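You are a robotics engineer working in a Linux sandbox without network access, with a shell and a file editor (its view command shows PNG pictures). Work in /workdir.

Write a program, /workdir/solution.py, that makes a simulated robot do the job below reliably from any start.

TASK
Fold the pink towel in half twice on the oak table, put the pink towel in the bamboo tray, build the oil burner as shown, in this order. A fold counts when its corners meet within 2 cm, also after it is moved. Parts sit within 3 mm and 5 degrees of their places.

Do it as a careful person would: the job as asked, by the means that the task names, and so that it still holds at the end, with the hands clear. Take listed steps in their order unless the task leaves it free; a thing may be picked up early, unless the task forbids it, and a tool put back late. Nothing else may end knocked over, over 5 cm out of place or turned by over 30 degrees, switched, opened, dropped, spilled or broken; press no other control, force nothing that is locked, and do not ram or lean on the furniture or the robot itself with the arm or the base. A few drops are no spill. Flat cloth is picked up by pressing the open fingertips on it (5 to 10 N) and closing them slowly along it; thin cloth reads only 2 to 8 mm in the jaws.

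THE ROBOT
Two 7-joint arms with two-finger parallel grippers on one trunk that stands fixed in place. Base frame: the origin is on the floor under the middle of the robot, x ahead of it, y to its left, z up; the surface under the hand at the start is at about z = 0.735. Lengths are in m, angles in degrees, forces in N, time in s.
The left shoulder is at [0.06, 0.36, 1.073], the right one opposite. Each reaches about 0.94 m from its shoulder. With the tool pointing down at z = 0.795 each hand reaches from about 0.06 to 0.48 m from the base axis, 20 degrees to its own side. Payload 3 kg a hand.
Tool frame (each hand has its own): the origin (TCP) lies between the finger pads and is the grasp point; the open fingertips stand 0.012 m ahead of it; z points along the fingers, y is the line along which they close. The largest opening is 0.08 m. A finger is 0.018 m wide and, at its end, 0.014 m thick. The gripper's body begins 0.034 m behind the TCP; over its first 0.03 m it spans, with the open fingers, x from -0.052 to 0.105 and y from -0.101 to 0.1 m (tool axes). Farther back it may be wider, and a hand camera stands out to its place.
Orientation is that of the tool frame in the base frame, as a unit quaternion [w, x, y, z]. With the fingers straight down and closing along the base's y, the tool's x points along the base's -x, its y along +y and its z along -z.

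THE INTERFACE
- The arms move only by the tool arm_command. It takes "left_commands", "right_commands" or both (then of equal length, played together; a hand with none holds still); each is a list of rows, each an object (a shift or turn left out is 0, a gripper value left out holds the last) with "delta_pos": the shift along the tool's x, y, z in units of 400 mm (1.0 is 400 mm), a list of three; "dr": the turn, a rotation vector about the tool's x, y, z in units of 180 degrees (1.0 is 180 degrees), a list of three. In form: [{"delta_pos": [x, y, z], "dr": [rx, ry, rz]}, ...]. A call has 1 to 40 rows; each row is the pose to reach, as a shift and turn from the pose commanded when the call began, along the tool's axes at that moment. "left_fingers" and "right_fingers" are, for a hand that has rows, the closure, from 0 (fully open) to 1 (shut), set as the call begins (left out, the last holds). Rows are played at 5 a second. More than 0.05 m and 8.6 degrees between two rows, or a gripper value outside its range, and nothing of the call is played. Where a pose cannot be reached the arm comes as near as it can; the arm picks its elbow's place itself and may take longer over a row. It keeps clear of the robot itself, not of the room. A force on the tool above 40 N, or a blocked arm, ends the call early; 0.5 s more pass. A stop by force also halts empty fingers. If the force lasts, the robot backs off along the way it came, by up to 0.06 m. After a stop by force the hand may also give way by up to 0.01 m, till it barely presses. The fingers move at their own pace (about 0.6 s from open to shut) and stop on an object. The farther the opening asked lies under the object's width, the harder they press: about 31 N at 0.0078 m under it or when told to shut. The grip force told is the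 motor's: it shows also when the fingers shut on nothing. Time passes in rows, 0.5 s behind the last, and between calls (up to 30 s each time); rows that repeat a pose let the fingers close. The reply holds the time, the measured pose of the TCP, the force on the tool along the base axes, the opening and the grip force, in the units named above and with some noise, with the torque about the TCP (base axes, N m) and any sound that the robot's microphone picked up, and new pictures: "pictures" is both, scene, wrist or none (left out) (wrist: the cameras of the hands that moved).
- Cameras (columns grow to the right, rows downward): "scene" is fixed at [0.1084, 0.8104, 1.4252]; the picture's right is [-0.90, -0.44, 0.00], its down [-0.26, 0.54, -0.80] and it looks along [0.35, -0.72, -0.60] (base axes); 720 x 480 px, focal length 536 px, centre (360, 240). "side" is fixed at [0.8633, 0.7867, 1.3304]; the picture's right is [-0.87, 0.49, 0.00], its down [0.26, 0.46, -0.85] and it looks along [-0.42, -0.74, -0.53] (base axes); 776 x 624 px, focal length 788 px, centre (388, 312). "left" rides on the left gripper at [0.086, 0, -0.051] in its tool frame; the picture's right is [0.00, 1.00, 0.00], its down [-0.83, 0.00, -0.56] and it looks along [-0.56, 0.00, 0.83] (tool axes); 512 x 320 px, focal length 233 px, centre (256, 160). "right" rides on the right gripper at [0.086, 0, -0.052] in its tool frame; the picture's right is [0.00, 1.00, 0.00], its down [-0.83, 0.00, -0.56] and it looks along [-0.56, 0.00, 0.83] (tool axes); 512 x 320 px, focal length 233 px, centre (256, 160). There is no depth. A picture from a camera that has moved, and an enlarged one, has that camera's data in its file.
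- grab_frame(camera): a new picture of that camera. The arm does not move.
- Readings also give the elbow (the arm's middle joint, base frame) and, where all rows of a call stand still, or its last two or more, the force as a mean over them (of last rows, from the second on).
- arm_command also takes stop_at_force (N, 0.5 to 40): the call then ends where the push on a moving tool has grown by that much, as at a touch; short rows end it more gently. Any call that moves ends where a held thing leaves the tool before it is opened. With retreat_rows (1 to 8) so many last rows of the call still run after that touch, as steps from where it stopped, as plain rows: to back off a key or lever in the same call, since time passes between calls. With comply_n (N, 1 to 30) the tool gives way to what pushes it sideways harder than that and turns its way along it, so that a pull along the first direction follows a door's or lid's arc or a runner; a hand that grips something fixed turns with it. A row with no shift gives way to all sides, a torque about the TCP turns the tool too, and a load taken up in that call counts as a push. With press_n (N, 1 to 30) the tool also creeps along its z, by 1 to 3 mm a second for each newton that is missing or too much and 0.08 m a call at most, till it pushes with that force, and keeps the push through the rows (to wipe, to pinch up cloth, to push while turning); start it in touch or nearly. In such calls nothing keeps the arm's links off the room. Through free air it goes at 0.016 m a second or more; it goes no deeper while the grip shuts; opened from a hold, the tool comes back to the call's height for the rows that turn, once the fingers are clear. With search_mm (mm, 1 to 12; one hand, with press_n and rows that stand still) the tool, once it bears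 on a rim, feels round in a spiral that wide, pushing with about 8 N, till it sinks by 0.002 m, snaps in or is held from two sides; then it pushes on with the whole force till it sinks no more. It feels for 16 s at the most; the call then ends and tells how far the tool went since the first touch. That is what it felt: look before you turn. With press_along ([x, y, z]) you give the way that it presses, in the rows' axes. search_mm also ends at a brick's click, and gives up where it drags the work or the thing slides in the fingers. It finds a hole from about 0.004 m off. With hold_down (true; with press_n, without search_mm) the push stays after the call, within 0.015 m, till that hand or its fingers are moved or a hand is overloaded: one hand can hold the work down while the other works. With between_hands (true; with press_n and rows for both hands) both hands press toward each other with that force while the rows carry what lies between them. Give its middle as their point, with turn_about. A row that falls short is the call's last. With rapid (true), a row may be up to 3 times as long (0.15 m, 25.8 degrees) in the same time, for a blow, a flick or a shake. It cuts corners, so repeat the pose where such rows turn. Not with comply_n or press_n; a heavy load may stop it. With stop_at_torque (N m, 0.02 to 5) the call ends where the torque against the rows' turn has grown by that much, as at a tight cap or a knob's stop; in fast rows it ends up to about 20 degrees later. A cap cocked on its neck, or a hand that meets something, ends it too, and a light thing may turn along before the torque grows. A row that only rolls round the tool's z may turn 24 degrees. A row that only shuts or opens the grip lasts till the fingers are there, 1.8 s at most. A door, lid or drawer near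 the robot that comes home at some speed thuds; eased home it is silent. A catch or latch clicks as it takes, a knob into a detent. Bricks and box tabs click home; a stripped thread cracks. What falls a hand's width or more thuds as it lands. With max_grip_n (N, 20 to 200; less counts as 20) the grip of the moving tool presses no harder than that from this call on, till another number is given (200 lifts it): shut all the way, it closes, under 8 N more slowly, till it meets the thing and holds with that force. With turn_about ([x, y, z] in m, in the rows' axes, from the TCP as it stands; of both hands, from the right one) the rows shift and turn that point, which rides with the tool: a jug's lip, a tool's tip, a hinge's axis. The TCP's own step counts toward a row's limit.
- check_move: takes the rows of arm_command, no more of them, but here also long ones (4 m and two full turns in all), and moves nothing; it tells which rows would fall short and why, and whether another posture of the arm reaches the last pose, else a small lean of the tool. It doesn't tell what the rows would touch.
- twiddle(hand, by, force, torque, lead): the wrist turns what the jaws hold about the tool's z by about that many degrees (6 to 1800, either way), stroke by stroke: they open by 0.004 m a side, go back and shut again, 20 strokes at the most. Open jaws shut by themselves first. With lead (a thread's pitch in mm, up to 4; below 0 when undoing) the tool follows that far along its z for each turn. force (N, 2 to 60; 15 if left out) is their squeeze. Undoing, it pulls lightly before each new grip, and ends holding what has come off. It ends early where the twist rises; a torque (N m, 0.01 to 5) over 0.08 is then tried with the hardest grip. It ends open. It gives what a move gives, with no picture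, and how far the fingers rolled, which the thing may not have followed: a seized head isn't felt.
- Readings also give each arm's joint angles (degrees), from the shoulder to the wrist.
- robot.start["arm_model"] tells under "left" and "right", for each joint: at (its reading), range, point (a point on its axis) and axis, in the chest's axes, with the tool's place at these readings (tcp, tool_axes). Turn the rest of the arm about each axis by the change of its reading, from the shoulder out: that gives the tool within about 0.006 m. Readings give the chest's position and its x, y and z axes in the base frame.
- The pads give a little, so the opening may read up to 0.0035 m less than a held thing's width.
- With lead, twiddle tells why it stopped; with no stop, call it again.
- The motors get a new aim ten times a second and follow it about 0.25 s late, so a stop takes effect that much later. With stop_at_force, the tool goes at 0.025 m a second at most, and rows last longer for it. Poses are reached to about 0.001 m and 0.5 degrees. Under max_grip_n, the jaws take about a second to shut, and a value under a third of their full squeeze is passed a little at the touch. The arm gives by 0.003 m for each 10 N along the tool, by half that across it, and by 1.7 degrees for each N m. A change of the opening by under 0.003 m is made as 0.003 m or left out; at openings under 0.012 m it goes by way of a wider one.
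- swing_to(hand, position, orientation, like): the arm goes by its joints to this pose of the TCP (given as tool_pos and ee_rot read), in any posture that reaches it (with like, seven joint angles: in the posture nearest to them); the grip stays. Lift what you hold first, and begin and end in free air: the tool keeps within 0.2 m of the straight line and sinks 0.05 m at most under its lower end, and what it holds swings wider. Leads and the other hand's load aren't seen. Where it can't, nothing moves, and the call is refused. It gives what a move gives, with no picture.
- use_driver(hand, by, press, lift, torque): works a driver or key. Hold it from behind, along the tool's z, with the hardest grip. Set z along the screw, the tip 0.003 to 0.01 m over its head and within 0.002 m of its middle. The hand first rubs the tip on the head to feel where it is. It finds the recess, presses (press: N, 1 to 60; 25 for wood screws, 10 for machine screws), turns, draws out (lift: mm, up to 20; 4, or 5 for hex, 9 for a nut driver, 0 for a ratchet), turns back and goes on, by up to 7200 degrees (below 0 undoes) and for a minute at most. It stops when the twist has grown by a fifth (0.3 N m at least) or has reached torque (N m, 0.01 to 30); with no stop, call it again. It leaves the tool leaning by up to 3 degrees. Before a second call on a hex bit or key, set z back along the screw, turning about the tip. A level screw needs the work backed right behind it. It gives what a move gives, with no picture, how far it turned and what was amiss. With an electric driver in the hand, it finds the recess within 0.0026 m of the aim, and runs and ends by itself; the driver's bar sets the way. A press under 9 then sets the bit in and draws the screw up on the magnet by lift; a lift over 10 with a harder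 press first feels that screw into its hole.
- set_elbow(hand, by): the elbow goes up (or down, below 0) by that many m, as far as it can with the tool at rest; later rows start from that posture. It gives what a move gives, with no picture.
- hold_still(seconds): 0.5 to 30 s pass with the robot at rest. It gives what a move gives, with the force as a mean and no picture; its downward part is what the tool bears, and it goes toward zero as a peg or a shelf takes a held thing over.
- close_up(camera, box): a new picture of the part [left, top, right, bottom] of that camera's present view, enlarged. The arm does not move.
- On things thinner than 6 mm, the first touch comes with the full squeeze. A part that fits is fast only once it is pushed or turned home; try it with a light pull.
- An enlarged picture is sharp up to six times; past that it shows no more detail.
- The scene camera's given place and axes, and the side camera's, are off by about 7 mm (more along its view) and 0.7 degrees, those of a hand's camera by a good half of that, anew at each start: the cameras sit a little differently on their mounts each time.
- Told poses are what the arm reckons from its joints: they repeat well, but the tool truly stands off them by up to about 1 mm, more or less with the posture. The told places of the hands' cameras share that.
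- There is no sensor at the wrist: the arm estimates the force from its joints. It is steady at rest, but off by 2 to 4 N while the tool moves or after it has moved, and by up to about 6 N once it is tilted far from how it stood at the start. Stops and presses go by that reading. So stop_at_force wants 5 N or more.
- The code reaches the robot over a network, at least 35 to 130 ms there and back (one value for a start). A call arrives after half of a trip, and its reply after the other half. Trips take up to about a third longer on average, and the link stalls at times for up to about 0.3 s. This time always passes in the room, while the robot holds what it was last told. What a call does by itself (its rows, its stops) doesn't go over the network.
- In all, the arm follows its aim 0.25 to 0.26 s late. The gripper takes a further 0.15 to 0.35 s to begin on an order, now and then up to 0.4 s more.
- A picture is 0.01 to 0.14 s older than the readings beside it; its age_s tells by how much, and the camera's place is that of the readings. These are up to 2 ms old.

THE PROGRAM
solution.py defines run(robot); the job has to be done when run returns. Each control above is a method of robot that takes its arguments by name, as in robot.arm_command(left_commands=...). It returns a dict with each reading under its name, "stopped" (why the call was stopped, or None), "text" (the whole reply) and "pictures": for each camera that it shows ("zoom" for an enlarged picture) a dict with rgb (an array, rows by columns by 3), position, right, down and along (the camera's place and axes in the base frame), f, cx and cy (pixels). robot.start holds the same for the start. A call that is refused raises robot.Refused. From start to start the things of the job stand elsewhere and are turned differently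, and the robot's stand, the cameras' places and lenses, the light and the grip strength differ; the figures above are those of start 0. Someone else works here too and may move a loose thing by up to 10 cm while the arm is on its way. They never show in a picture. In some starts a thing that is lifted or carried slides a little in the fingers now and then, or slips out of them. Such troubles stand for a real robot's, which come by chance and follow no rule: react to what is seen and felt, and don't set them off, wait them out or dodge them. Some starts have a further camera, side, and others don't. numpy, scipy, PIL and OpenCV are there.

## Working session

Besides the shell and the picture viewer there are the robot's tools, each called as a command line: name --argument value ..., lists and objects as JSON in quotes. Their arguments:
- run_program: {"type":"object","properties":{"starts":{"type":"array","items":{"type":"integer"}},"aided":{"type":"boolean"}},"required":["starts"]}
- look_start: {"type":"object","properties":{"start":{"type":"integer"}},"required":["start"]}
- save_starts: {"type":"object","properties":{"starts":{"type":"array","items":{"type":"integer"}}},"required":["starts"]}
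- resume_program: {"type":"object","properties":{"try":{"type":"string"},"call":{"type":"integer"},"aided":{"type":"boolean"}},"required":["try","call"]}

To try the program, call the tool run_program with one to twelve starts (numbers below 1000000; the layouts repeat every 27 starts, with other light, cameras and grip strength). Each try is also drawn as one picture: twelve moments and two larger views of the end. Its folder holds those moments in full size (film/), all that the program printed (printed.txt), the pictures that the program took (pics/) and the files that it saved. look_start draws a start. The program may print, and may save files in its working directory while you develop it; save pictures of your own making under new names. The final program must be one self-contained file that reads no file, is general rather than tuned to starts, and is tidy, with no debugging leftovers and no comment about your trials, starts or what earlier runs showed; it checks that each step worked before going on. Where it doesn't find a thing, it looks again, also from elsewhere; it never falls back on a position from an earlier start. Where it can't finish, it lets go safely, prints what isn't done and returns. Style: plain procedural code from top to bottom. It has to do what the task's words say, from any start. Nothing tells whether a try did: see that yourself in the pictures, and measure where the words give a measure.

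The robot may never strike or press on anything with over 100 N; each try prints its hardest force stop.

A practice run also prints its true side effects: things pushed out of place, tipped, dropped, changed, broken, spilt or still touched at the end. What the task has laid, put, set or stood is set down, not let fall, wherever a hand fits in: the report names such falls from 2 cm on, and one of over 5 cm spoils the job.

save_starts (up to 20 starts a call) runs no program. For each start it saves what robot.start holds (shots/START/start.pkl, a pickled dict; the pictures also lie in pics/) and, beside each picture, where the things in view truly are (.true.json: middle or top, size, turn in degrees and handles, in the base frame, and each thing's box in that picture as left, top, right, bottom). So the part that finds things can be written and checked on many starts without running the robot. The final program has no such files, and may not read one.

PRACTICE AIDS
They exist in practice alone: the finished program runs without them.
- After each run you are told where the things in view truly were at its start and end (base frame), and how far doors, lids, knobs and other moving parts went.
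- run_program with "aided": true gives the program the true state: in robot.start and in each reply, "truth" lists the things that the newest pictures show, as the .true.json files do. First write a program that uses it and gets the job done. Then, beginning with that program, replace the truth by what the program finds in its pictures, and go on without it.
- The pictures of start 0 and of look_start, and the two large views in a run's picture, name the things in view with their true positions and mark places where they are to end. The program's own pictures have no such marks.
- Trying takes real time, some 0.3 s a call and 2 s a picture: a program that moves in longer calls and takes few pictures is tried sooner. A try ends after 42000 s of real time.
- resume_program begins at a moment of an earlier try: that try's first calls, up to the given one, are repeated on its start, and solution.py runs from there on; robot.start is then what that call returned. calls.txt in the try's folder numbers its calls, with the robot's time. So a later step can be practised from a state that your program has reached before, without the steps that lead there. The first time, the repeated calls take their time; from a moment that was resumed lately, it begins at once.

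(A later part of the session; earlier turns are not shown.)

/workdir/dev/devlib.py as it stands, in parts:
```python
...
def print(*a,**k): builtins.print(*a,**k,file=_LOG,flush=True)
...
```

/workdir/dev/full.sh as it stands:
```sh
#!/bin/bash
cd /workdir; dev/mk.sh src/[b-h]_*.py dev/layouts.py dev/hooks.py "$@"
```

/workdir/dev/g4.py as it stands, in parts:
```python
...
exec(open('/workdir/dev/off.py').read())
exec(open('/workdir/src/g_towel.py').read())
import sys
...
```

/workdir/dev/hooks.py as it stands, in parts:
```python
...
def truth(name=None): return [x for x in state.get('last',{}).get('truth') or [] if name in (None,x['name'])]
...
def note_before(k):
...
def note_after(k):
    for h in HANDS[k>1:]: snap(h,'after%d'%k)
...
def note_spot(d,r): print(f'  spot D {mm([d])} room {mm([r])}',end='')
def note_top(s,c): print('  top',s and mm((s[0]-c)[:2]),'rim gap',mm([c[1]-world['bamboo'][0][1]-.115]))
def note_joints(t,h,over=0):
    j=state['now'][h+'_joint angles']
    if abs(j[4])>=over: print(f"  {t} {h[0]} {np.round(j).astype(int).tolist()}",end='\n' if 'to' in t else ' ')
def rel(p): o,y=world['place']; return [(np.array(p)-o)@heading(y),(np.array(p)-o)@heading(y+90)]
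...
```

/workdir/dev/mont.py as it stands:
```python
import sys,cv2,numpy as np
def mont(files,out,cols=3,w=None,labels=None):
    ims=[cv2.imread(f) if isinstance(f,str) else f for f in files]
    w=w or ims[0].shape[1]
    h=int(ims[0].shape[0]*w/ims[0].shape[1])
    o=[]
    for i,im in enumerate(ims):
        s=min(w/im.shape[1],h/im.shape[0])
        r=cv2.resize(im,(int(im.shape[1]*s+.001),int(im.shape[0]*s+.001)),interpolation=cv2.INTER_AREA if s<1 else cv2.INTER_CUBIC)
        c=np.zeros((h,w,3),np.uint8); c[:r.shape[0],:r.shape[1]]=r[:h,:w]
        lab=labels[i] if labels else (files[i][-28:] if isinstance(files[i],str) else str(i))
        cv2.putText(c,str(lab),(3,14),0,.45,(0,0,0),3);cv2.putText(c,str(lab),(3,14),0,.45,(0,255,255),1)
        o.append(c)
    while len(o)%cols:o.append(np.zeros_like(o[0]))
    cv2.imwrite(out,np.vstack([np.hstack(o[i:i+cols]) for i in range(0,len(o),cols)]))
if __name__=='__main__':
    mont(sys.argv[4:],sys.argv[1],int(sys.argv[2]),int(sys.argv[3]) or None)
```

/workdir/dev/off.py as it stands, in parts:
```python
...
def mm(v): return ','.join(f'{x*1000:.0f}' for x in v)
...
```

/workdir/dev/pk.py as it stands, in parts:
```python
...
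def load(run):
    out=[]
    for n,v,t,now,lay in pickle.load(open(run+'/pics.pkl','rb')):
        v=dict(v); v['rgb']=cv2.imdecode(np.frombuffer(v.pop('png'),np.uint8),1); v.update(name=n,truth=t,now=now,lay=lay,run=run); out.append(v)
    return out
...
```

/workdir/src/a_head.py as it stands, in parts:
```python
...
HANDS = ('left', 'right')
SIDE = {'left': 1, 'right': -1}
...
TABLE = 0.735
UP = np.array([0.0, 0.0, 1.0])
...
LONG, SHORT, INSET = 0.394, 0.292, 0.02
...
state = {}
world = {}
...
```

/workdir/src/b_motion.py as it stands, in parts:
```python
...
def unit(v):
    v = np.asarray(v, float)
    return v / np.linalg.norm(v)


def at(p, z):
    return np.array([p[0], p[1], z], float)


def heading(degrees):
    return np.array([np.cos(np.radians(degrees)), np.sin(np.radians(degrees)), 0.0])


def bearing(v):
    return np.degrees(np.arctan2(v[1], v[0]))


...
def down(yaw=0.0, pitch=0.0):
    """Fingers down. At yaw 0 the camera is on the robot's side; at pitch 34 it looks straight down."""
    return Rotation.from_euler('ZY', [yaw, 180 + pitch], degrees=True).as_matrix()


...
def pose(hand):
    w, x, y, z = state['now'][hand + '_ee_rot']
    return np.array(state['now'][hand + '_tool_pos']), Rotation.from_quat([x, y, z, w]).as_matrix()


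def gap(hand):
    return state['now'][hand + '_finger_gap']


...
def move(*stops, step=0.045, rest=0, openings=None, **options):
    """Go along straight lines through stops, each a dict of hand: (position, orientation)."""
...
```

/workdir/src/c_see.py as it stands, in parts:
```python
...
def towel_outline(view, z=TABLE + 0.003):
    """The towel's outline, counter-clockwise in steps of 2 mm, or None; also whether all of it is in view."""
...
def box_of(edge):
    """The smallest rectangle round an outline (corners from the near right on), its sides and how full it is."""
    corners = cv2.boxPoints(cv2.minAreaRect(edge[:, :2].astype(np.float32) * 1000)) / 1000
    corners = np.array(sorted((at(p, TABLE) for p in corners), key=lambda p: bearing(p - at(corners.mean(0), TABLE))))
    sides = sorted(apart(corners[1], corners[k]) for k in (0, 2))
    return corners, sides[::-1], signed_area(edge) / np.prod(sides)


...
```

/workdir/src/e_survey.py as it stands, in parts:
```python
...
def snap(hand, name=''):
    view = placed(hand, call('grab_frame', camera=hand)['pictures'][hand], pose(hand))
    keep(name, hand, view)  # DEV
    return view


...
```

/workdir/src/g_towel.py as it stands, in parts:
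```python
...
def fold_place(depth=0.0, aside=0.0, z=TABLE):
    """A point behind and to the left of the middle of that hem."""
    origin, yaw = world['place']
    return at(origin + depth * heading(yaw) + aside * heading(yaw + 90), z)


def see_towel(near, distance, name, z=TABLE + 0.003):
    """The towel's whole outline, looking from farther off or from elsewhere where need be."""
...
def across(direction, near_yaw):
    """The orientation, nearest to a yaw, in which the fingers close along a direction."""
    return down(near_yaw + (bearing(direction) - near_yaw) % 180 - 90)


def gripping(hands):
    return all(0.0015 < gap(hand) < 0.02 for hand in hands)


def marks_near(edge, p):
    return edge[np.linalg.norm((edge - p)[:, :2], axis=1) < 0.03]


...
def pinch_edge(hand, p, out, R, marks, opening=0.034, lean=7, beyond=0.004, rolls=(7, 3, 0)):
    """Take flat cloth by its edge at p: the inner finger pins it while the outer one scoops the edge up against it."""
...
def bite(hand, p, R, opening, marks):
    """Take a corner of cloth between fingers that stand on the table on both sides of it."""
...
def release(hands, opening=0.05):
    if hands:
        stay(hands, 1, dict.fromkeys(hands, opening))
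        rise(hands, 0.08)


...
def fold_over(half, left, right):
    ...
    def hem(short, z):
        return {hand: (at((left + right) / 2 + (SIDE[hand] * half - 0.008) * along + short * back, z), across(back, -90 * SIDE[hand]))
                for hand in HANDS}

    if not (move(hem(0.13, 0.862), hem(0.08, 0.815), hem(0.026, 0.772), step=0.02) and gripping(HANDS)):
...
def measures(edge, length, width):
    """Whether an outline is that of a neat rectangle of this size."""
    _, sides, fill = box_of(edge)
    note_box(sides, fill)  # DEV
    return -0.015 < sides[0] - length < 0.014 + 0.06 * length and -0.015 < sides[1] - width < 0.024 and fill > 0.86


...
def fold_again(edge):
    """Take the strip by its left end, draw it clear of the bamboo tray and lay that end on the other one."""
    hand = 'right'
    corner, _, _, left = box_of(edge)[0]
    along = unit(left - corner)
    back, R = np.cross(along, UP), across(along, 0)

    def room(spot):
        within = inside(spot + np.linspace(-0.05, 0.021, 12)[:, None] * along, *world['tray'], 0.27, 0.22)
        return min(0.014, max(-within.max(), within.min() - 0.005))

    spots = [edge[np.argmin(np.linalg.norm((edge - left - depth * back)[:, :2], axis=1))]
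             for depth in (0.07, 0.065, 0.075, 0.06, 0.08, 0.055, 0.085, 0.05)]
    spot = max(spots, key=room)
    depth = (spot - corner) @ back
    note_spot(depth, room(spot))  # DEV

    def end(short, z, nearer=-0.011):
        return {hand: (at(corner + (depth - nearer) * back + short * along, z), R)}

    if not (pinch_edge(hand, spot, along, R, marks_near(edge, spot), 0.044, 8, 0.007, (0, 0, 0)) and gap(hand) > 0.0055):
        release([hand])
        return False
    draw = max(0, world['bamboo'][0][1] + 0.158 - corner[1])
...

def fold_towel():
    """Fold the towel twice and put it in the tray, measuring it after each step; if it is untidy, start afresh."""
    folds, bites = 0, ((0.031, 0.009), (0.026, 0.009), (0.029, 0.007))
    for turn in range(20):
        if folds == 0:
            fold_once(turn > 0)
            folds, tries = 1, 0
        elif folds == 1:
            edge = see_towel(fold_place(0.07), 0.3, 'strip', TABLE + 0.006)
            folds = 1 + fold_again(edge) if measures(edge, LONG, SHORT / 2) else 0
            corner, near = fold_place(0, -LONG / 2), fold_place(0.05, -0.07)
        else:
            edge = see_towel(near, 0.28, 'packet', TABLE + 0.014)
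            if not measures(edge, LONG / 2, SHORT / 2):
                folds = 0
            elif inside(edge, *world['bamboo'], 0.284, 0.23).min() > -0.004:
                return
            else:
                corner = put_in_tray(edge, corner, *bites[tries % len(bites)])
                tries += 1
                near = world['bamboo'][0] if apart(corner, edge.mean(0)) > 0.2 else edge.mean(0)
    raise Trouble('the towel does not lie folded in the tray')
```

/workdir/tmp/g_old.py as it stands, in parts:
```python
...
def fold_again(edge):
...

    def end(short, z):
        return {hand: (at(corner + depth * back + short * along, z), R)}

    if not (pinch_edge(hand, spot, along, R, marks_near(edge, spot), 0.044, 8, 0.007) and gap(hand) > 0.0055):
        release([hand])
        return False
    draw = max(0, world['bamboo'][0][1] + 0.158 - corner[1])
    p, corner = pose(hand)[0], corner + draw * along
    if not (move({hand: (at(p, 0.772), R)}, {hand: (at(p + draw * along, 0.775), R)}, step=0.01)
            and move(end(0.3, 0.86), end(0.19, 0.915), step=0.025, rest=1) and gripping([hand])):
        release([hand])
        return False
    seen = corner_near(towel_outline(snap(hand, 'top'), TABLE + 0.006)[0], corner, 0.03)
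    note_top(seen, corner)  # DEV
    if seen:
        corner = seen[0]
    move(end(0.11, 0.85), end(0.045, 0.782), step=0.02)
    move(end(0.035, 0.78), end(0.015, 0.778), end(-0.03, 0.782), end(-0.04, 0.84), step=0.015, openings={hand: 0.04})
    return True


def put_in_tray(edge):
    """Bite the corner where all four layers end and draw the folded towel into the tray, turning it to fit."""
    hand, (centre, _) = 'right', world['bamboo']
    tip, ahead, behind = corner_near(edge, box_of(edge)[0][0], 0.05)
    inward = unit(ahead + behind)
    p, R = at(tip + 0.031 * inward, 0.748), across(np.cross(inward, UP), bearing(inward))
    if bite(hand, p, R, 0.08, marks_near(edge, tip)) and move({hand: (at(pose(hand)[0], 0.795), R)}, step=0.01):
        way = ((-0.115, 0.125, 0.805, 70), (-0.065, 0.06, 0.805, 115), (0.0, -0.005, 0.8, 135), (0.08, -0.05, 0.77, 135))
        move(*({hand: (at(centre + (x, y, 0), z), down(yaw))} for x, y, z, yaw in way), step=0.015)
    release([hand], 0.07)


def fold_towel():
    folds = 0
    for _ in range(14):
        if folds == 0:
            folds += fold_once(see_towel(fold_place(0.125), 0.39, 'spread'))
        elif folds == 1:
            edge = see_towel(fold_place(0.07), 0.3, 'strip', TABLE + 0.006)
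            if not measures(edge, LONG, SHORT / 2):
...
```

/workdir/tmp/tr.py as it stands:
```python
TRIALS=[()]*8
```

```bash
cd /workdir && cat src/e_survey.py src/f_parts.py; cat dev/devlib.py dev/mk.sh dev/nob.py dev/off.py dev/pk.py
```

```text
# ---------------------------------------------------------------- looking

def placed(hand, picture, tool):
    return dict(mounted(picture, tool, state[hand + ' mount']), gap=gap(hand))


def snap(hand, name=''):
    view = placed(hand, call('grab_frame', camera=hand)['pictures'][hand], pose(hand))
    keep(name, hand, view)  # DEV
    return view


def make_way(hand):
    if not gripping([hand]):
        park(hand)


def look_at(hand, target, distance, name='', yaws=(0, -30, 30, -60, 60, -90, 90), opening=None):
    """Take a picture from above, with the target clear of the fingers."""
    make_way(OTHER[hand])
    points, stands = obstacles(), []
    for yaw in yaws:
        for pitch in (21, 30, 10, 40, 0, -10, -20):
            R = down(yaw, pitch)
            p = target - R @ (distance * unit([-0.365, 0, 0.931]) + CAMERA)
            stands.append((strain(hand, p, R) + max(0, 0.02 - clearance(p, R, 0.08, points)), len(stands), p, R))
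    travel({hand: min(stands)[2:]}, 0.9, opening and {hand: opening}, rest=1)
    return snap(hand, name)


def survey():
    """Calibrate the hands' cameras and find the table, the leaflet and the bamboo tray."""
    shots = [(hand, state['now']['pictures'][hand], pose(hand)) for hand in HANDS]
    for enough, stands in ((0.6, ((0.62, 0.3, 30), (0.52, 0.25, 5), (0.42, 0.33, 30))),
                           (0.4, ((0.48, 0.42, 35), (0.55, 0.18, 20), (0.68, 0.22, 0)))):
        for x, y, pitch in stands:
            travel({hand: (np.array([x, y * SIDE[hand], 1.12]), down(0, pitch)) for hand in HANDS}, 1.05, rest=2)
            shots += [(hand, call('grab_frame', camera=hand)['pictures'][hand], pose(hand)) for hand in HANDS]
        for hand in HANDS:
            state[hand + ' mount'] = np.median([fit_mount(picture, gap(hand))[0] for by, picture, _ in shots if by == hand], 0)
        views = [placed(*shot) for shot in shots]
        for (hand, _, _), view in zip(shots, views): keep('survey', hand, view)  # DEV
        world.clear()
        edge, _, table = find_shape(views, (1, 0, 0), TABLE, table_edges)
        world.update(front=edge[0], middle=edge[1])
        foot, yaw, leaflet = find_shape(views, (-0.7, 0, 1), TABLE, leaflet_edge, np.arange(-24, 25, 1.5), 0.2)
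        world['leaflet'] = foot, yaw
        centre, yaw, bamboo = find_shape(views, (0.3, 0.4, 0.3), TABLE + 0.02, bamboo_edges, np.arange(-9, 10, 3))
        world['bamboo'] = centre, yaw
        note_survey(table, leaflet, bamboo)  # DEV
        if table > 0.4 and leaflet > enough and bamboo > 0.3:
            return
    raise Trouble('the table, the leaflet or the bamboo tray was not found')


def level_at(p):
    """The height of what a loose part stands on."""
    return TABLE + 0.004 * (inside(p, *world['tray'], 0.27, 0.22) > 0)


def amber_map(views):
    """How much of a bottle's amber glass is seen above each place on the table."""
    maps = []
    for view in views:
        r, g, b = cv2.split(cv2.GaussianBlur(view['rgb'].astype(np.float32), (0, 0), 0.6))
        amber = np.clip(np.minimum(6 * (r - 1.45 * g), 12 * (g - 1.1 * b)) / (r + 20), 0, 1)
        amber *= on_table(locate(view, pixel_grid(view), TABLE), -0.008) & ~ndimage.binary_dilation(towel_mask(view), iterations=4)
        amber[hidden_mask(view)] = np.nan
        maps += [ndimage.maximum_filter(ndimage.gaussian_filter(sample(amber, project(view, table_map(z))), 1.5, truncate=2), 5)
                 for z in (0.745, 0.758, 0.772)]
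    return seen_mean(np.array(maps))


def likeliest_part(views, kind, taken):
    """The likeliest place of a kind of part, away from those taken, and its score."""
    shape, grid = PARTS[kind], table_map(TABLE)
    if kind == 'bottle':
        hints = amber_map(views)
    else:
        rim = circle(ORIGIN, shape['radius'])
        hints = match(from_above(views, shape['colour'], TABLE + 0.002 + shape['height']), lambda yaw: rim)[0]
    hints[~on_table(grid) | (inside(grid, *world['bamboo'], 0.284, 0.23) > -0.015)] = 0
    fits = [(grid[0, 0], 0)]
    for _ in range(5):
        cell = np.unravel_index(np.argmax(hints), hints.shape)
        guess = at(grid[cell], level_at(grid[cell]))
        fits += [(foot, score * np.sqrt(max(hints[cell], 0))) for foot, score in (fit_part(view, kind, guess, 0.012) for view in views)
                 if all(apart(foot, part['foot']) > PARTS[part['kind']]['radius'] + 0.01 for part in taken)]
        hints[np.linalg.norm(grid - grid[cell], axis=2) < 0.03] = 0
    return max(fits, key=lambda fit: fit[1])


def move_base(centre, yaw):
    """Note a new place of the base; the parts that are built in go with it."""
    before, was = world.get('base', (centre, yaw))
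    turn = (yaw - was + 90) % 180 - 90
    for part in world['parts']:
        if part['built']:
            part['foot'] = centre + Rotation.from_euler('z', turn, degrees=True).apply(part['foot'] - before)
    world['base'] = centre, was + turn


def find_parts():
    """Find the parts tray, the base and all the parts that are not yet built in."""
    built = [part for part in world.get('parts', []) if part['built']]
    missing = sorted(ORDER[len(built):], key=lambda kind: -PARTS[kind]['radius'])
    park('right')
    views = []
    for stands in (((0.2, 0.42), (0.32, 0.42), (0.32, 0.15), (0.2, 0.15)), ((0.1, 0.0), (0.38, 0.0), (0.38, 0.3), (0.1, 0.3))):
        world['parts'] = list(built)
        for depth, across in stands:
            p = np.array([np.clip(world['front'] + depth, 0.42, 0.66), world['middle'] + across, 1.04])
            travel({'left': (p, down(0, 30))}, 1.04, {'left': 0.08}, rest=2)
            views.append(snap('left', 'parts'))
        *world['tray'], tray = find_shape(views, (-1, 0, 0.5), TABLE + 0.009, tray_edges, np.arange(-90, 90, 2))
        centre, yaw, base = find_shape(views, TEAL, TABLE + 0.018, lambda yaw: base_edges(ORIGIN, yaw), np.arange(-90, 90, 3))
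        move_base(centre, yaw)
        scores = [tray, base]
        for kind in missing:
            foot, score = likeliest_part(views, kind, world['parts'])
            world['parts'].append(dict(kind=kind, foot=foot, built=False))
            scores.append(score)
        note_parts(scores)  # DEV
        if min(scores) > 0.3:
            return
    raise Trouble('not all parts of the oil burner were found')


# ---------------------------------------------------------------- handling the burner's parts

def grip_point(kind, foot, R):
    """Where the hand holds an upright part; a tilted hand holds it higher, to keep its fingertips clear."""
    shape = PARTS[kind]
    return foot + UP * (shape['height'] - shape['depth'] + 0.012 * (abs(R[2, 2]) - 1) + 0.009 * abs(R[2, 0]))


def jaws(kind, play_room):
    return min(0.08, 2 * (PARTS[kind]['held'] + play_room))


def best_yaw(hand, kind, foot, pitch, opening, points):
    """The orientation with the most room round a part, as (merit, orientation); the merit is below 0 if there is none."""
    options = [(-1, None)]
    for yaw in SIDE[hand] * np.arange(-220, 101, 10):
        R = down(yaw, pitch)
        p = grip_point(kind, foot, R)
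        if max(strain(hand, p + UP * z, R) for z in (0, 0.06, 0.12)) < 0.005:
            room = min(clearance(p + UP * z, R, opening, points) for z in (0, 0.03, 0.06))
            options.append((-1 if room < 0.003 else 0.01 + min(room, 0.015) - abs(yaw + 40 * SIDE[hand]) * 2e-5 - abs(pitch) * 1e-4, R))
    return max(options, key=lambda option: option[0])


def plan_carry(part, goal):
    """A hand and its orientations for picking a part up and for setting it down at the goal, or None."""
    kind, points = part['kind'], obstacles(part)
    for hand in HANDS:
        plans = []
        for pitch in (0, 10, -10, 20, -20, 30, -30, 40):
            pick = best_yaw(hand, kind, part['foot'], pitch, jaws(kind, 0.012), points)
            put = best_yaw(hand, kind, goal, pitch, jaws(kind, 0.006), points)
            if min(pick[0], put[0]) > 0:
                plans.append((pick[0] + put[0], pick[1], put[1]))
        if plans:
            return hand, *max(plans, key=lambda plan: plan[0])[1:]
    return None


def holds(hand, kind):
    return abs(gap(hand) - 2 * PARTS[kind]['held'] + 0.0015) < 0.004


def pick_up(part, hand, R):
    """Look closely at a part and grip it. False if it is not where it was."""
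    kind = part['kind']
    park(OTHER[hand])
    travel({hand: (grip_point(kind, part['foot'], R) + UP * 0.06, R)}, 0.9, {hand: jaws(kind, 0.012)}, rest=1)
    foot, score = fit_part(snap(hand, 'pre ' + kind), kind, part['foot'], 0.014)
    note_fit('pre', kind, foot, score)  # DEV
    if score < 0.42:
        return False
    part['foot'], p = foot, grip_point(kind, foot, R)
    if move({hand: (p + UP * 0.035, R)}) and move({hand: (p, R)}, step=0.005, stop_at_force=8):
        foot, score = fit_part(snap(hand, 'at ' + kind), kind, foot, 0.002)
        note_fit('at', kind, foot, score)  # DEV
        if score > 0.35 and apart(foot, p) < 0.004:
            stay([hand], 1, {hand: 0}, max_grip_n=20)
            if holds(hand, kind):
                return True
            stay([hand], 1, {hand: jaws(kind, 0.012)})
    rise([hand], 0.06)
    return False


def set_down(part, hand, R, foot, seated):
    """Lower the held part till it bears, feel for its seat if it stands high, and let go."""
    p = grip_point(part['kind'], foot, R)
    if move({hand: (p + UP * 0.015, R)}, step=0.01, rest=1):
        move({hand: (p - UP * 0.004, R)}, step=0.0015, stop_at_force=5)
    note_depth(hand, p)  # DEV
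    if seated and pose(hand)[0][2] > p[2] + 0.003 and holds(hand, part['kind']):
        stay([hand], 3, press_n=6, search_mm=5, press_along=(R.T @ -UP).tolist())
        note_depth(hand, p)  # DEV
    part['foot'] = at(pose(hand)[0], foot[2])
    stay([hand], 1, {hand: jaws(part['kind'], 0.006)})
    rise([hand], 0.05)


def carry(part, goal, seated=False):
    """Take a part to the place goal(). False if there is no way to; after a mishap the parts are found anew."""
    plan = plan_carry(part, goal())
    if plan is None:
        return False
    hand, pick, put = plan
    kind = part['kind']
    note_plan(part, plan)  # DEV
    if pick_up(part, hand, pick):
        over = grip_point(kind, goal(), put) + UP * 0.03
        if travel({hand: (over, put)}, pose(hand)[0][2] + 0.025, rest=1, load=part) and holds(hand, kind):
            if not seated or find_seat(part, hand, put, goal):
                set_down(part, hand, put, goal(), seated)
                return True
        let_go(hand)
    find_parts()
    return True


def let_go(hand):
    """Open a hand, after lowering what it holds till it bears."""
    if 0.012 < gap(hand) < 0.07 and state['now'][hand + '_grip_force'] > 8:
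        p, R = pose(hand)
        move({hand: (at(p, TABLE + 0.015), R)}, step=0.003, stop_at_force=6)
    stay([hand], 1, {hand: min(0.08, gap(hand) + 0.02)})
    rise([hand], 0.05)


def free_spots(part, beyond):
    """Places left of y = beyond where a part can wait, the nearest first."""
    radius, points = PARTS[part['kind']]['radius'], obstacles(part)
    points = points[points[:, 2] < 0.83]
    others = [other['foot'] for other in world['parts'] if other is not part]
    spots = [np.array([world['front'] + depth, world['middle'] + across, 0.0])
             for depth in np.arange(0.08, 0.5, 0.02) for across in np.arange(0.0, 0.55, 0.02)]
    spots = [at(p, level_at(p)) for p in spots
             if p[1] > beyond and strain('left', at(p, 0.83), down(-40)) == 0
             and np.linalg.norm((points - p)[:, :2], axis=1).min() > radius + 0.014
             and inside(p, *world['base'], 0.17, 0.08) < -radius - 0.04 and all(apart(p, foot) > 0.085 for foot in others)]
    return sorted(spots, key=lambda p: apart(p, part['foot']))


def set_aside(part, beyond):
    if not any(carry(part, lambda: spot) for spot in free_spots(part, beyond)[:40:3]):
        raise Trouble('the ' + part['kind'] + ' cannot be moved')


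def make_room():
    """Move the parts that stand where the towel and the hands that fold it have to go."""
    def limit(part):
        shape = PARTS[part['kind']]
        return fold_place()[1] + LONG / 2 + shape['radius'] + (0.145 if shape['height'] > 0.03 else 0.04)

    for _ in range(12):
        in_the_way = [part for part in world['parts'] if part['foot'][1] < limit(part)
                      and part['foot'][0] - PARTS[part['kind']]['radius'] < fold_place()[0] + 0.33]
        if not in_the_way:
            return
        part = max(in_the_way, key=lambda part: part['foot'][1])
        set_aside(part, limit(part) + 0.01)
    raise Trouble('no room could be made for the towel')


# ---------------------------------------------------------------- building the burner

def seat_for(kind):
    """Where the foot of the next part of this kind belongs."""
    centre, yaw = world['base']
    if kind != 'bottle':
        return centre + UP * (0.0545 if kind == 'dish' else -0.006)
    taken = sum(part['built'] and part['kind'] == 'bottle' for part in world['parts'])
    return centre + (-0.06 if taken else 0.06) * heading(yaw) - UP * 0.006


def fit_base(view, part=None):
    """Refine the base's place from a picture, leaving out what the parts hide. True if it is seen there."""
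    view = dict(view, **{'in the way': [(other['kind'], other['foot']) for other in world['parts'] if other['built'] or other is part]})
    centre, yaw, score = fit_shape(view, base_edges, world['base'][0], 0.012, world['base'][1] + np.arange(-6, 7, 3))
    note_base(centre, yaw, score)  # DEV
    if score > 0.5:
        move_base(centre, yaw)
    return score > 0.25


def inspect_base(hand, part=None):
    """Look at the base from its long side, searching for it if it has moved. Returns the picture."""
    for _ in range(3):
        centre, yaw = world['base']
        yaws = sorted((yaw + 90 + turn for turn in (-360, -180, 0, 180)), key=lambda yaw: abs(yaw + 40 * SIDE[hand]))[:2]
        view = look_at(hand, centre, 0.2, 'base', [yaw + turn for turn in (0, 30, -30) for yaw in yaws])
        if fit_base(view, part):
            return view
        views = [view, look_at(hand, centre, 0.36, 'base')]
        move_base(*find_shape(views, TEAL, centre[2], lambda yaw: base_edges(ORIGIN, yaw), np.arange(-90, 90, 3))[:2])
    raise Trouble('the base of the oil burner was not found')


def find_seat(part, hand, R, goal):
    """With a part held over its seat, check the base's place once more and follow it. False if the part is lost."""
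    kind = part['kind']
    part['foot'] = pose(hand)[0] - grip_point(kind, ORIGIN, R)
    if fit_base(snap(hand, 'over ' + kind), part):
        return True
    inspect_base(hand)
    return travel({hand: (grip_point(kind, goal(), R) + UP * 0.03, R)}, 0.85, rest=1, load=part) and holds(hand, kind)


def sits(view, part, seat):
    foot, score = fit_part(view, part['kind'], seat, 0.012)
    note_fit('seated', part['kind'], foot, score, seat)  # DEV
    return score > 0.3 and apart(foot, seat) < 0.003


def build_in(kind):
    """Put one part of this kind in its place on the base and see that it sits."""
    for _ in range(6):
        part = min((part for part in world['parts'] if part['kind'] == kind and not part['built']),
                   key=lambda part: apart(part['foot'], seat_for(kind)))
        if not carry(part, lambda: seat_for(kind), seated=True):
            set_aside(part, -1)
        view = inspect_base('left', part)
        if any(part is other for other in world['parts']) and sits(view, part, seat_for(kind)):
            part.update(foot=seat_for(kind), built=True)
            return
    raise Trouble('the ' + kind + ' does not sit in its place')


def build_burner():
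    find_parts()
    inspect_base('left')
    for kind in ORDER:
        build_in(kind)


import builtins, pickle, time, copy, traceback, warnings
_LOG=open('log.txt','w')
def print(*a,**k): builtins.print(*a,**k,file=_LOG,flush=True)
def mm(v): return ','.join(f'{x*1000:.0f}' for x in v)
def mm1(v): return ','.join(f'{x*1000:.1f}' for x in v)
def extra(r): return ' '.join(l for l in r['text'].split('\n') if not l.startswith(('left_','right_','chest','t:','left joints','right joints','head pan','stops so far')))
def log_reply(r,options={}):
    import re
    e=re.sub(r'stops so far: \d+, the hardest at \d+ N','',extra(r)).strip().replace('; the commanded pose is now the measured one','').replace(' (the readings are from after the stop)','')
    if e and not ('stop_at_force' in options and 'limit' not in e and 'left the tool' not in e and 'reach' not in e): print(f"  [@{state.get('calls')} {e[:250]}]")
KIND={'unlit tealight':'tealight','burner chimney':'chimney','oil dish':'dish','geranium oil bottle':'bottle'}
#!/bin/bash
cd /workdir; cat src/a_head.py dev/devlib.py "$@" > solution.py; python3 -c "import ast;ast.parse(open('/workdir/solution.py').read())"
def build_burner(): pass
# offline access to the solution's parts
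import sys,glob; sys.path.insert(0,'/workdir/dev')
from pk import load
from mont import mont
from layouts import LAYOUTS
for f in sorted(glob.glob('/workdir/src/[a-e]_*.py')): exec(compile(open(f).read(),f,'exec'))
def mm(v): return ','.join(f'{x*1000:.0f}' for x in v)
def mm1(v): return ','.join(f'{x*1000:.1f}' for x in v)
KIND={'unlit tealight':'tealight','burner chimney':'chimney','oil dish':'dish','geranium oil bottle':'bottle'}
def prep(v):
    h=v['hand']; state['now']=v['now']
    if 'tool' not in v: v['tool']=pose(h); v['gap']=gap(h)
    for k in('position','right','down','along'): v[k]=np.array(v[k],float)
    L=LAYOUTS[v['lay']['n']]; b=[t for t in L if t['name']=='bamboo tray'][0]; b=np.array(b.get('top') or b['centre'])
    world.update(bamboo=(at(b,.755),0),front=b[0]-.2,middle=b[1]+.345); return v
def views(pat,*names):
    for r in sorted(glob.glob('/workdir/runs/'+pat)):
        try: V=load(r)
        except FileNotFoundError: continue
        for v in V:
            if not names or v['name'].startswith(names): yield prep(v)
def bgr(v): return v['rgb'][:,:,::-1].copy()
def draw(im,v,P,col=(255,0,0),closed=True):
    cv2.polylines(im,[((project(v,P)-.5)*16).round().astype(np.int32)],closed,col,1,cv2.LINE_AA,4)
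def label(im,v,P,s,col=(255,0,0)):
    u,w=project(v,P); cv2.circle(im,(int(u),int(w)),3,col,1); cv2.putText(im,s,(int(u)+4,int(w)),0,.4,col)
def tag(v): return v['run'].split('/')[-1].replace('_start','/')+' '+v['name']

def true_of(v,name):
    return [t for t in LAYOUTS[v['lay']['n']] if t['name']==name]
_M={}
def calibrated(V):
    out=[]
    for v in V:
        k=(v['run'],v['hand'])
        if k not in _M:
            m,q=fit_mount({k:x for k,x in v.items() if k!='gap'},v['gap']); _M[k]=m
            if q<.4: print('weak mount',k,q)
        out.append(mounted(v,v['tool'],_M[k]))
    return out
import pickle,glob,cv2,numpy as np,sys
sys.path.insert(0,'/workdir/dev')
from mont import mont
def load(run):
    out=[]
    for n,v,t,now,lay in pickle.load(open(run+'/pics.pkl','rb')):
        v=dict(v); v['rgb']=cv2.imdecode(np.frombuffer(v.pop('png'),np.uint8),1); v.update(name=n,truth=t,now=now,lay=lay,run=run); out.append(v)
    return out
if __name__=='__main__':
    # pk.py glob cols width names(comma) [from to]
    V=[v for r in sorted(glob.glob('/workdir/runs/'+sys.argv[1])) for v in load(r) if any(v['name'].startswith(k) for k in sys.argv[4].split(','))]
    if len(sys.argv)>5: V=V[int(sys.argv[5]):int(sys.argv[6])]
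    mont([v['rgb'][:,:,::-1].copy() for v in V],'/workdir/tmp/a.png',int(sys.argv[2]),int(sys.argv[3]),labels=[v['run'].split('start')[1]+' '+v['name'] for v in V]); print(len(V))
```

```bash
cd /workdir && cat > tmp/q.py <<'E'
import sys; sys.path.insert(0,'dev')
from pk import load
V=load('runs/064_start28')
v=V[-1]; print(v['name'],[t for t in v['truth'] if t['name']=='pink towel'])
E
python3 tmp/q.py; ls runs/064_start28; cat runs/064_start28/printed.txt | head -20; python3 dev/tt.py '064_*' 700
```

```text
packet [{'name': 'pink towel', 'centre': [0.458, -0.331, 0.752], 'corners': [[0.359, -0.393, 0.743], [0.553, -0.409, 0.751], [0.557, -0.272, 0.758], [0.367, -0.247, 0.758]], 'top_z': 0.769, 'own_corners': [[0.541, -0.415, 0.761], [0.548, -0.405, 0.743], [0.54, -0.403, 0.749], [0.553, -0.409, 0.751]], 'lies_open': 0.26}]
calls.txt
film
film.png
log.txt
pics
pics.pkl
printed.txt
solution.py
== 064_start23 
@47 S.34 BB255 T300 
@78 S.81 PB378 !F40@97 b8.5 T361 
@112 S.87 PP394 !slip@123 T365 1r(32) b6.9 T407 Ul 1l(5) T222 1r(1) T480 <l:.73,.04 2,2> 1l(1) T346 
@230 S.86 PB402 e3.0 T363 
@265 S.88 PP403 !slip@275 T365 @296 BEF L 23,-21,19 R 21,-10,38 
@307 STR L -8,-17 R 1,-5 [418,154 .94] !slip@315 D71/14 e7.5 @322 BEF 1,-4,13 21,22,66 32,41,63 hand 82,35 
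@326 PAC spread 29 : -0,-5 18,-21 24,-15 [211,160 .92] b10.4 m1.0 
@344 TRA spread 195 : -97,-153 -94,-171 -86,-165 [253,170 .75] 
@355 S.28 1r(133) 
@359 S.28 1r(127) 
@363 S.28 1r(38) b14.2 m1.2 
@388 S.18 1r(48) 
@393 S.18 1r(49) 
@397 S.18 1r(48) 
@401 S.18 1r(48) 
@405 S.18 1r(41) 
@409 S.18 1r(43) 
@413 S.18 1r(49) 
END t 835.7 calls 4
== 064_start25 
@45 S.31 BB256 !F40@49 b0.0 
@78 S.34 BB267 b0.0 T310 
@127 S.62 -P400 1r(20) 1l(11) b8.0 T434 <r:.87,.80 3,140> 1r(59) b7.3 T382 1l(3) T480 <l:.77,.50 0,2> 1l(2) T479 <r:.01,.79 2,78> 1r(77) b7.7 m1.5 T458 <l:.04,.69 2,55> 1l(7) b8.5 T388 
@276 S.35 1l(59) b13.0 
@305 S.2 1l(81) !F40@315 b19.0 1r(42) b8.5 T313 1l(11) T404 1r(3) T480 <r:.11,.28 2,1> 1r(3) T347 
@401 S.39 1r(10) 1l(4) !F40@424 T480 <l:.18,.08 2,1> 1l(3) T358 
@458 S.77 -P404 1l(70) 1r(86) b9.0 T437 <l:.71,.06 1,4> 1l(3) T472 <r:.16,.87 50,1> 1r(9) T419 <l:.73,.10 2,2> 1l(2) b3.0 T414 1r(4) T480 <r:.24,.83 2,2> 1r(2) b6.5 T352 
@592 S.36 1r(14) 
@596 S.36 1r(15) 
@600 S.36 1r(15) 
END t 1302.6 calls 603
== 064_start26 
@37 S.33 BB192 1l(3) 1r(1) T480 <r:.86,.06 2,2> 1r(1) T480 <l:.84,.06 1,3> 1l(1) T349 
@117 S.85 PP401 !slip@128 T364 @149 BEF L 20,-12,23 R 22,-11,39 
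@158 STR L -8,-10 R 4,-4 [417,153 .95] e7.4 D71/14 m1.1 @174 BEF 5,-5,15 23,4,65 47,56,64 hand 87,29 
@177 PAC spread 33 : 3,-4 19,-27 26,-18 [211,161 .91] b13.7 m1.2 m1.5 
@195 TRA spread 45 : -4,-26 3,-45 9,-41 [211,159 .91] 
END t 382.7 calls 196
== 064_start28 !slip@51 
@75 S.34 -B256 1r(32) b9.6 1l(1) T480 <r:.15,.66 2,3> 1r(1) T359 
@127 S.88 PP400 !slip@137 e0.0 m1.1 T356 @172 BEF L 20,-18,23 R 15,4,14 
@184 STR L 2,-8 R 7,5 [406,154 .96] e9.6 D70/12 @199 BEF 8,6,19 11,68,47 21,83,34 hand 68,46 
@202 PAC spread 10 : 6,5 4,-5 -1,4 [210,156 .94] b9.6 
@220 TRA spread 14 : 2,8 -4,-5 -10,7 [208,160 .93] 
END t 426.3 calls 222
== 064_start35 
@58 S.33 BB259 T295 
@87 S.83 PB389 T360 
@122 S.0 PP399 !slip@136 T357 @159 BEF L 21,-20,22 R 21,-2,17 
@171 STR L -4,-10 R 9,-3 [413,153 .96] e10.4 D71/14 @187 BEF 9,-3,8 18,55,53 29,75,34 hand 84,40 
@190 PAC spread 18 : 9,-2 15,-11 17,-5 [207,159 .93] b11.9 m1.2 
@208 TRA spread 172 : -110,-123 -111,-131 -104,-132 [234,156 .85] 
@211 S.26 1r(7) b7.9 
@237 S.22 1r(133) 
@259 S.23 1r(95) 
@265 S.23 1r(64) b8.6 1l(8) !MEET@281 m17.6 !MEET@282 m6.6 !MEET@283 m10.1 !MEET@284 m10.0 !MEET@285 m10.0 !MEET@286 m10.0 !MEET@287 m10.0 !MEET@288 m10.0 !MEET@289 m10.0 !MEET@290 m10.0 !MEET@291 m10.0 !MEET@292 m10.0 !MEET@293 m10.0 !MEET@294 m10.0 !MEET@295 m10.0 !MEET@296 m10.0 !MEET@297 m144.4 Ul !M
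== 064_start37 
@58 S.75 -B403 1l(34) 
@71 S.75 -B404 --425 1l(34) m1.1 
@86 S.75 -B405 1l(37) 
@100 S.75 -B402 1l(37) 
@113 S.75 -B405 1l(35) 
@127 S.75 -B404 --427 1l(34) 
@141 S.75 -B403 --428 1l(34) m1.1 
@155 S.75 -B403 1l(33) 
@167 S.75 -B402 --426 1l(34) 
@179 S.75 -B404 1l(34) b3.0 !slip@196 
Not done: the towel could not be folded 
END t 360.9 calls 200
== 064_start38 
@47 S.33 BB259 T293 
@76 S.86 PP396 T367 @111 BEF L 21,-11,38 R 31,-5,37 
@123 STR L -1,-16 R 14,-6 [423,154 .95] D71/14 @139 BEF 14,-10,15 38,-6,48 65,80,33 hand 97,27 
@142 PAC spread 40 : 14,-10 35,-20 16,-2 [214,162 .93] b11.2 
@159 TRA spread 40 : 19,-4 39,9 0,-1 [203,160 .93] 
END t 309.0 calls 160
== 064_start42 
@36 S.34 BB255 T307 
@65 S.93 PP397 T362 @96 BEF L 6,-16,14 R 26,-2,36 
@106 STR L 1,-14 R 7,-5 [413,154 .96] D71/14 @121 BEF 9,-3,13 29,7,49 47,64,65 hand 92,31 
@124 PAC spread 32 : 8,-3 28,-16 15,1 [212,159 .95] b10.1 m1.1 
@141 TRA spread 200 : -120,-153 -106,-170 -111,-148 [237,158 .84] 
@143 S.27 1r(111) 
@147 S.27 1r(109) 
@151 S.27 1r(109) 
@155 S.27 1r(110) 
@159 S.27 1r(26) 
@163 S.27 1r(110) 
@167 S.27 1r(110) 
@171 S.27 1r(109) 
@176 S.27 1r(26) 
@182 S.27 1r(109) 
END t 355.2 calls 185
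```

```bash
cd /workdir && cat > dev/f1.py <<'E'
# displacement of BR during the draw
exec(open('/workdir/dev/off.py').read())
for r in sorted(glob.glob('/workdir/runs/0[56]*')):
    try: V=load(r)
    except Exception: continue
    for k,v in enumerate(V):
        if v['name']!='strip' or not v['truth']: continue
        nxt=[u for u in V[k+1:k+5] if u['name'] in('top','packet')]
        if len(nxt)<2 or 'place' not in v['lay']['world']: continue
        world.update(v['lay']['world']); o,y=world['place']; rel=lambda p:np.array([(np.array(p)-o)@heading(y),(np.array(p)-o)@heading(y+90)])
        C=lambda u:np.array([t for t in u['truth'] if t['name']=='pink towel'][0]['own_corners'])
        c=C(v); l=np.argsort(c[:,1]); R=sorted(l[:2],key=lambda k:c[k,2])
        edge=towel_outline(v,TABLE+.006)[0]; corner=box_of(edge)[0][0]; draw=max(0,world['bamboo'][0][1]+.158-corner[1])
        print(r.split('/')[-1],'box-BR',mm(rel(corner)-rel(c[R[0]])),'TR-BR',mm(rel(c[R[1]])-rel(c[R[0]])),'draw',mm([draw]),'moved-draw',mm(rel(C(nxt[0])[R[0]])-rel(c[R[0]])-(0,draw)),'then',mm(rel(C(nxt[1])[R[0]])-rel(C(nxt[0])[R[0]])))
E
python3 dev/f1.py | tail -32
```

```text
051_start1 box-BR -4,-10 TR-BR -3,2 draw 43 moved-draw -9,6 then 1,-9
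051_start9 box-BR -20,-13 TR-BR -16,4 draw 41 moved-draw 0,8 then 1,-11
054_start0 box-BR -9,-4 TR-BR -1,12 draw 35 moved-draw -4,2 then -0,-1
054_start1 box-BR -5,-12 TR-BR 1,11 draw 41 moved-draw -5,-1 then 1,-2
054_start9 box-BR -3,1 TR-BR 6,14 draw 16 moved-draw -2,3 then 0,-6
055_start1 box-BR -3,-7 TR-BR 5,3 draw 33 moved-draw 0,3 then 1,-10
055_start12 box-BR -0,-8 TR-BR -2,-2 draw 35 moved-draw -11,4 then 0,-1
055_start9 box-BR -2,-15 TR-BR 6,-3 draw 48 moved-draw -7,4 then 0,-14
055_start9 box-BR -28,-17 TR-BR -19,1 draw 44 moved-draw -5,-1 then -0,-1
057_start12 box-BR -5,-5 TR-BR 11,-3 draw 19 moved-draw -4,3 then 1,0
057_start20 box-BR -2,-13 TR-BR 2,4 draw 45 moved-draw -7,4 then 3,-9
057_start7 box-BR -3,-8 TR-BR 1,5 draw 0 moved-draw 1,-0 then -2,-1
057_start7 box-BR -7,-7 TR-BR 3,7 draw 38 moved-draw -2,-14 then 0,0
057_start7 box-BR -1,-12 TR-BR 5,-0 draw 27 moved-draw -2,4 then 2,-14
057_start7 box-BR -0,-9 TR-BR 8,6 draw 35 moved-draw -6,3 then -0,-2
058_start13 box-BR -4,-7 TR-BR 10,6 draw 23 moved-draw 0,5 then 13,-14
058_start2 box-BR -2,-11 TR-BR 10,-3 draw 21 moved-draw 0,3 then 12,-9
058_start3 box-BR -17,-16 TR-BR -18,-4 draw 49 moved-draw -11,6 then 1,-1
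058_start4 box-BR -14,-21 TR-BR -11,-6 draw 63 moved-draw 4,1 then -1,-1
058_start5 box-BR -14,0 TR-BR -1,6 draw 19 moved-draw 1,-4 then 8,-5
058_start6 box-BR -5,-12 TR-BR -0,-4 draw 46 moved-draw -4,3 then 14,-12
064_start23 box-BR 0,-10 TR-BR 1,-5 draw 33 moved-draw -1,5 then 1,-0
064_start26 box-BR 0,-11 TR-BR 4,-4 draw 30 moved-draw -1,9 then 1,-1
064_start28 box-BR -6,-4 TR-BR 7,5 draw 15 moved-draw -1,4 then 16,-17
064_start35 box-BR -2,-8 TR-BR 9,-3 draw 24 moved-draw 2,5 then -0,-1
064_start35 box-BR -2,-8 TR-BR 7,-1 draw 18 moved-draw 2,3 then -0,-1
064_start38 box-BR -6,-25 TR-BR 14,-6 draw 63 moved-draw 6,2 then -0,-3
064_start42 box-BR -5,-19 TR-BR 7,-5 draw 57 moved-draw 12,-6 then 0,0
```

```bash
cd /workdir && python3 - <<'E'
import re
p='src/g_towel.py'; s=open(p).read()
s=s.replace("""        return {hand: (at((left + right) / 2 + (SIDE[hand] * half - 0.008) * along + short * back, z), across(back, -90 * SIDE[hand]))
                for hand in HANDS}
""","""        middle = (left + right) / 2 - 0.008 * along + (short - 0.001) * back
        return {hand: (at(middle + SIDE[hand] * (half * along + 0.004 * back), z), across(back, -90 * SIDE[hand])) for hand in HANDS}
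""")
a=s.index("    def end(short, z, nearer=-0.011):"); b=s.index("def fold_towel():")
s=s[:a]+'''    def end(short, z):
        return {hand: (at(corner + depth * back + short * along, z), R)}

    if not (pinch_edge(hand, spot, along, R, marks_near(edge, spot), *P['pinch']) and gap(hand) > 0.0055):
        release([hand])
        return False
    draw = max(0, world['bamboo'][0][1] + 0.165 - tip[1])
    p, corner = pose(hand)[0], corner + draw * along
    if not (move({hand: (at(p, 0.772), R)}, {hand: (at(p + draw * along, 0.775), R)}, step=0.01)
            and move(end(0.3, 0.86), end(0.19, 0.915), step=0.025, rest=1) and gripping([hand])):
        release([hand])
        return False
    for stops in (((0.12, 0.86),), ((0.075, 0.805),)):
        move(*(end(*stop) for stop in stops), step=0.02, rest=1)
        seen = towel_outline(snap(hand, 'top'), TABLE + 0.01)[0]
        note_top(outer_corner(seen, corner, back, along), corner)  # DEV
        corner = outer_corner(seen, corner, back, along)
    depth += P['dx']; corner = corner + P['dy'] * along
    move(end(0.055, 0.784), end(0.05, 0.782), step=0.012)
    note_before(2)  # DEV
    move(end(0.04, 0.78), end(0.02, 0.778), end(-0.025, 0.782), end(-0.035, 0.84), step=0.015, openings={hand: 0.04})
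    return True


def put_in_tray(edge, corner, depth, least):
    """Bite the corner where all four layers end and draw the folded towel into the tray, turning it to fit.

    Returns where that corner was left."""
    hand, (centre, _) = 'right', world['bamboo']
    box = box_of(edge)[0]
    nearest = np.argmin(np.linalg.norm((box - corner)[:, :2], axis=1))
    ways = [unit(box[(nearest + way) % 4] - box[nearest]) for way in (1, -1)]
    tip, inward = outer_corner(edge, box[nearest], *ways), unit(sum(ways))
    note_top(tip, box[nearest])  # DEV
    p, R = at(tip + depth * inward, 0.748), across(np.cross(inward, UP), bearing(inward))
    if bite(hand, p, R, 0.08, marks_near(edge, p, 0.045)) and gap(hand) > least:
        p = at(pose(hand)[0], 0.782)
        stops = [(p + 0.135 * (inward - heading(yaw)), down(yaw)) for yaw in np.linspace(bearing(inward), max(105, bearing(inward)), 5)]
        way = ((-0.01, 0.08, 110), (0.0, 0.035, 115), (0.015, -0.01, 125), (0.04, -0.045, 135), (0.075, -0.058, 145))
        stops += [(at(centre + (x, y, 0), 0.785), down(yaw)) for x, y, yaw in way if centre[1] + y < p[1] or yaw == 145]
        move(*({hand: stop} for stop in stops), step=0.012)
        tip = pose(hand)[0]
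        move({hand: (at(tip, min(tip[2], 0.76)), pose(hand)[1])}, step=0.008)
    release([hand], 0.08)
    note_after(3)  # DEV
    return tip


'''+s[b:]
s=s.replace("""    corner, _, _, left = box_of(edge)[0]
    along = unit(left - corner)
    back, R = np.cross(along, UP), across(along, 0)
""","""    corner, _, _, left = box_of(edge)[0]
    along = unit(left - corner)
    back, R = np.cross(along, UP), across(along, 0)
    tip = corner = outer_corner(edge, corner, back, along)
""")
s=s.replace("    depth = (spot - corner) @ back\n","    depth = (spot - outer_corner(edge, left, back, -along)) @ back\n")
s=s.replace("""def marks_near(edge, p):
    return edge[np.linalg.norm((edge - p)[:, :2], axis=1) < 0.03]
""","""def marks_near(edge, p, reach=0.03):
    return edge[np.linalg.norm((edge - p)[:, :2], axis=1) < reach]


def outer_corner(edge, guess, *ways):
    \"\"\"The corner that just holds the outline near a guess, between sides that run these two ways.\"\"\"
    marks = [] if edge is None else marks_near(edge, guess, 0.045)
    return guess + sum(way * ((marks - guess) @ way).min() for way in ways) if len(marks) else guess
""")
open(p,'w').write(s)
p='dev/hooks.py'; s=open(p).read()
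s=s.replace("""def note_top(s,c): print('  top',s and mm((s[0]-c)[:2]),'rim gap',mm([c[1]-world['bamboo'][0][1]-.115]))""",
"""def note_top(s,c):
    t=truth('pink towel'); o=''
    if t and 'roles' in state: b=np.array(rel(t[0]['own_corners'][state['roles'][0]])); o=f" ref-BR {mm(rel(s)-b)} BR {mm(b)}"
    print('  top',mm(np.subtract(rel(s),rel(c)))+o)""")
open(p,'w').write(s)
E
cat > dev/x10.py <<'E'
def job():
    edge=see_towel(fold_place(0.07),0.3,'strip',TABLE+0.006)
    if not fold_again(edge): print('fold failed'); return
    edge=see_towel(fold_place(0.05,-0.07),0.28,'packet',TABLE+0.014); measures(edge,LONG/2,SHORT/2)
    put_in_tray(edge,fold_place(0,-LONG/2),P['bite'],0.009)
    edge=see_towel(world['bamboo'][0],0.28,'packet',TABLE+0.014); measures(edge,LONG/2,SHORT/2)
E
echo "P=dict(pinch=(.04,10,.005,(8,4,0)),dx=0,dy=0,bite=.031)" > tmp/tr.py
python3 dev/res.py '064_*' strip 0 dev/x10.py tmp/tr.py
```

```text
064_start23 call 307 t 626.0
064_start26 call 158 t 317.5
064_start28 call 184 t 361.1
064_start35 call 171 t 326.6
064_start38 call 123 t 242.9
064_start42 call 106 t 203.6
```

resume_program --try "064_start42" --call 106 --aided true

```text
start 42: the program ran to its end; ended at 270 s after 40 calls; force stops 1, the hardest at 40 N; side effects: none; picture: runs/065_start42/film.png
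truly, at the start (base frame, m): pink towel middle [0.628, -0.097, 0.754], its own corners [[0.618, -0.023, 0.738], [0.508, -0.133, 0.738], [0.723, -0.195, 0.739], [0.734, 0.019, 0.739]], 34% lying open; oak table top [0.735, -0.04, 0.735], turned -90.0 degrees; bamboo tray top [0.595, -0.385, 0.74], turned -90.0 degrees; burner base middle [0.719, 0.21, 0.746], turned -115.0 degrees; unlit tealight middle [0.65, 0.242, 0.747], turned -100.0 degrees; burner chimney middle [0.478, 0.502, 0.769], turned 103.0 degrees; oil dish middle [0.51, 0.043, 0.745], turned -36.0 degrees; geranium oil bottle middle [0.438, 0.323, 0.765], turned 140.0 degrees; geranium oil bottle middle [0.672, 0.51, 0.765], turned -151.0 degrees; burner parts tray middle [0.653, 0.252, 0.739], turned -115.0 degrees; oil burner leaflet middle [0.946, -0.043, 0.868], turned -88.0 degrees; bamboo tray middle [0.595, -0.385, 0.745], turned -90.0 degrees
truly, at the end (base frame, m): pink towel middle [0.602, -0.37, 0.753], its own corners [[0.673, -0.46, 0.751], [0.691, -0.445, 0.755], [0.684, -0.459, 0.744], [0.648, -0.471, 0.747]], 27% lying open; oak table top [0.735, -0.04, 0.735], turned -90.0 degrees; bamboo tray top [0.595, -0.385, 0.74], turned -90.0 degrees; burner base middle [0.719, 0.21, 0.746], turned -115.0 degrees; unlit tealight middle [0.65, 0.242, 0.747], turned -100.0 degrees; burner chimney middle [0.478, 0.502, 0.769], turned 103.0 degrees; oil dish middle [0.556, 0.239, 0.749], turned -62.0 degrees; geranium oil bottle middle [0.438, 0.323, 0.765], turned 140.0 degrees; geranium oil bottle middle [0.672, 0.51, 0.765], turned -151.0 degrees; bamboo tray middle [0.595, -0.385, 0.745], turned -90.0 degrees; till cash key middle [0.309, 0.687, 1.074], slid to -0.0 (shut 0.0, open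 0.002); till void key middle [0.309, 0.756, 1.096], slid to -0.0 (shut 0.0, open 0.002); burner parts tray middle [0.653, 0.252, 0.739], turned -115.0 degrees
truly, parts that move: till cash key slides from 0 (shut) to 2 (open) mm: -0 at the start, -0 to -0 on the way, -0 at the end; till void key slides from 0 (shut) to 2 (open) mm: -0 at the start, -0 to -0 on the way, -0 at the end
```

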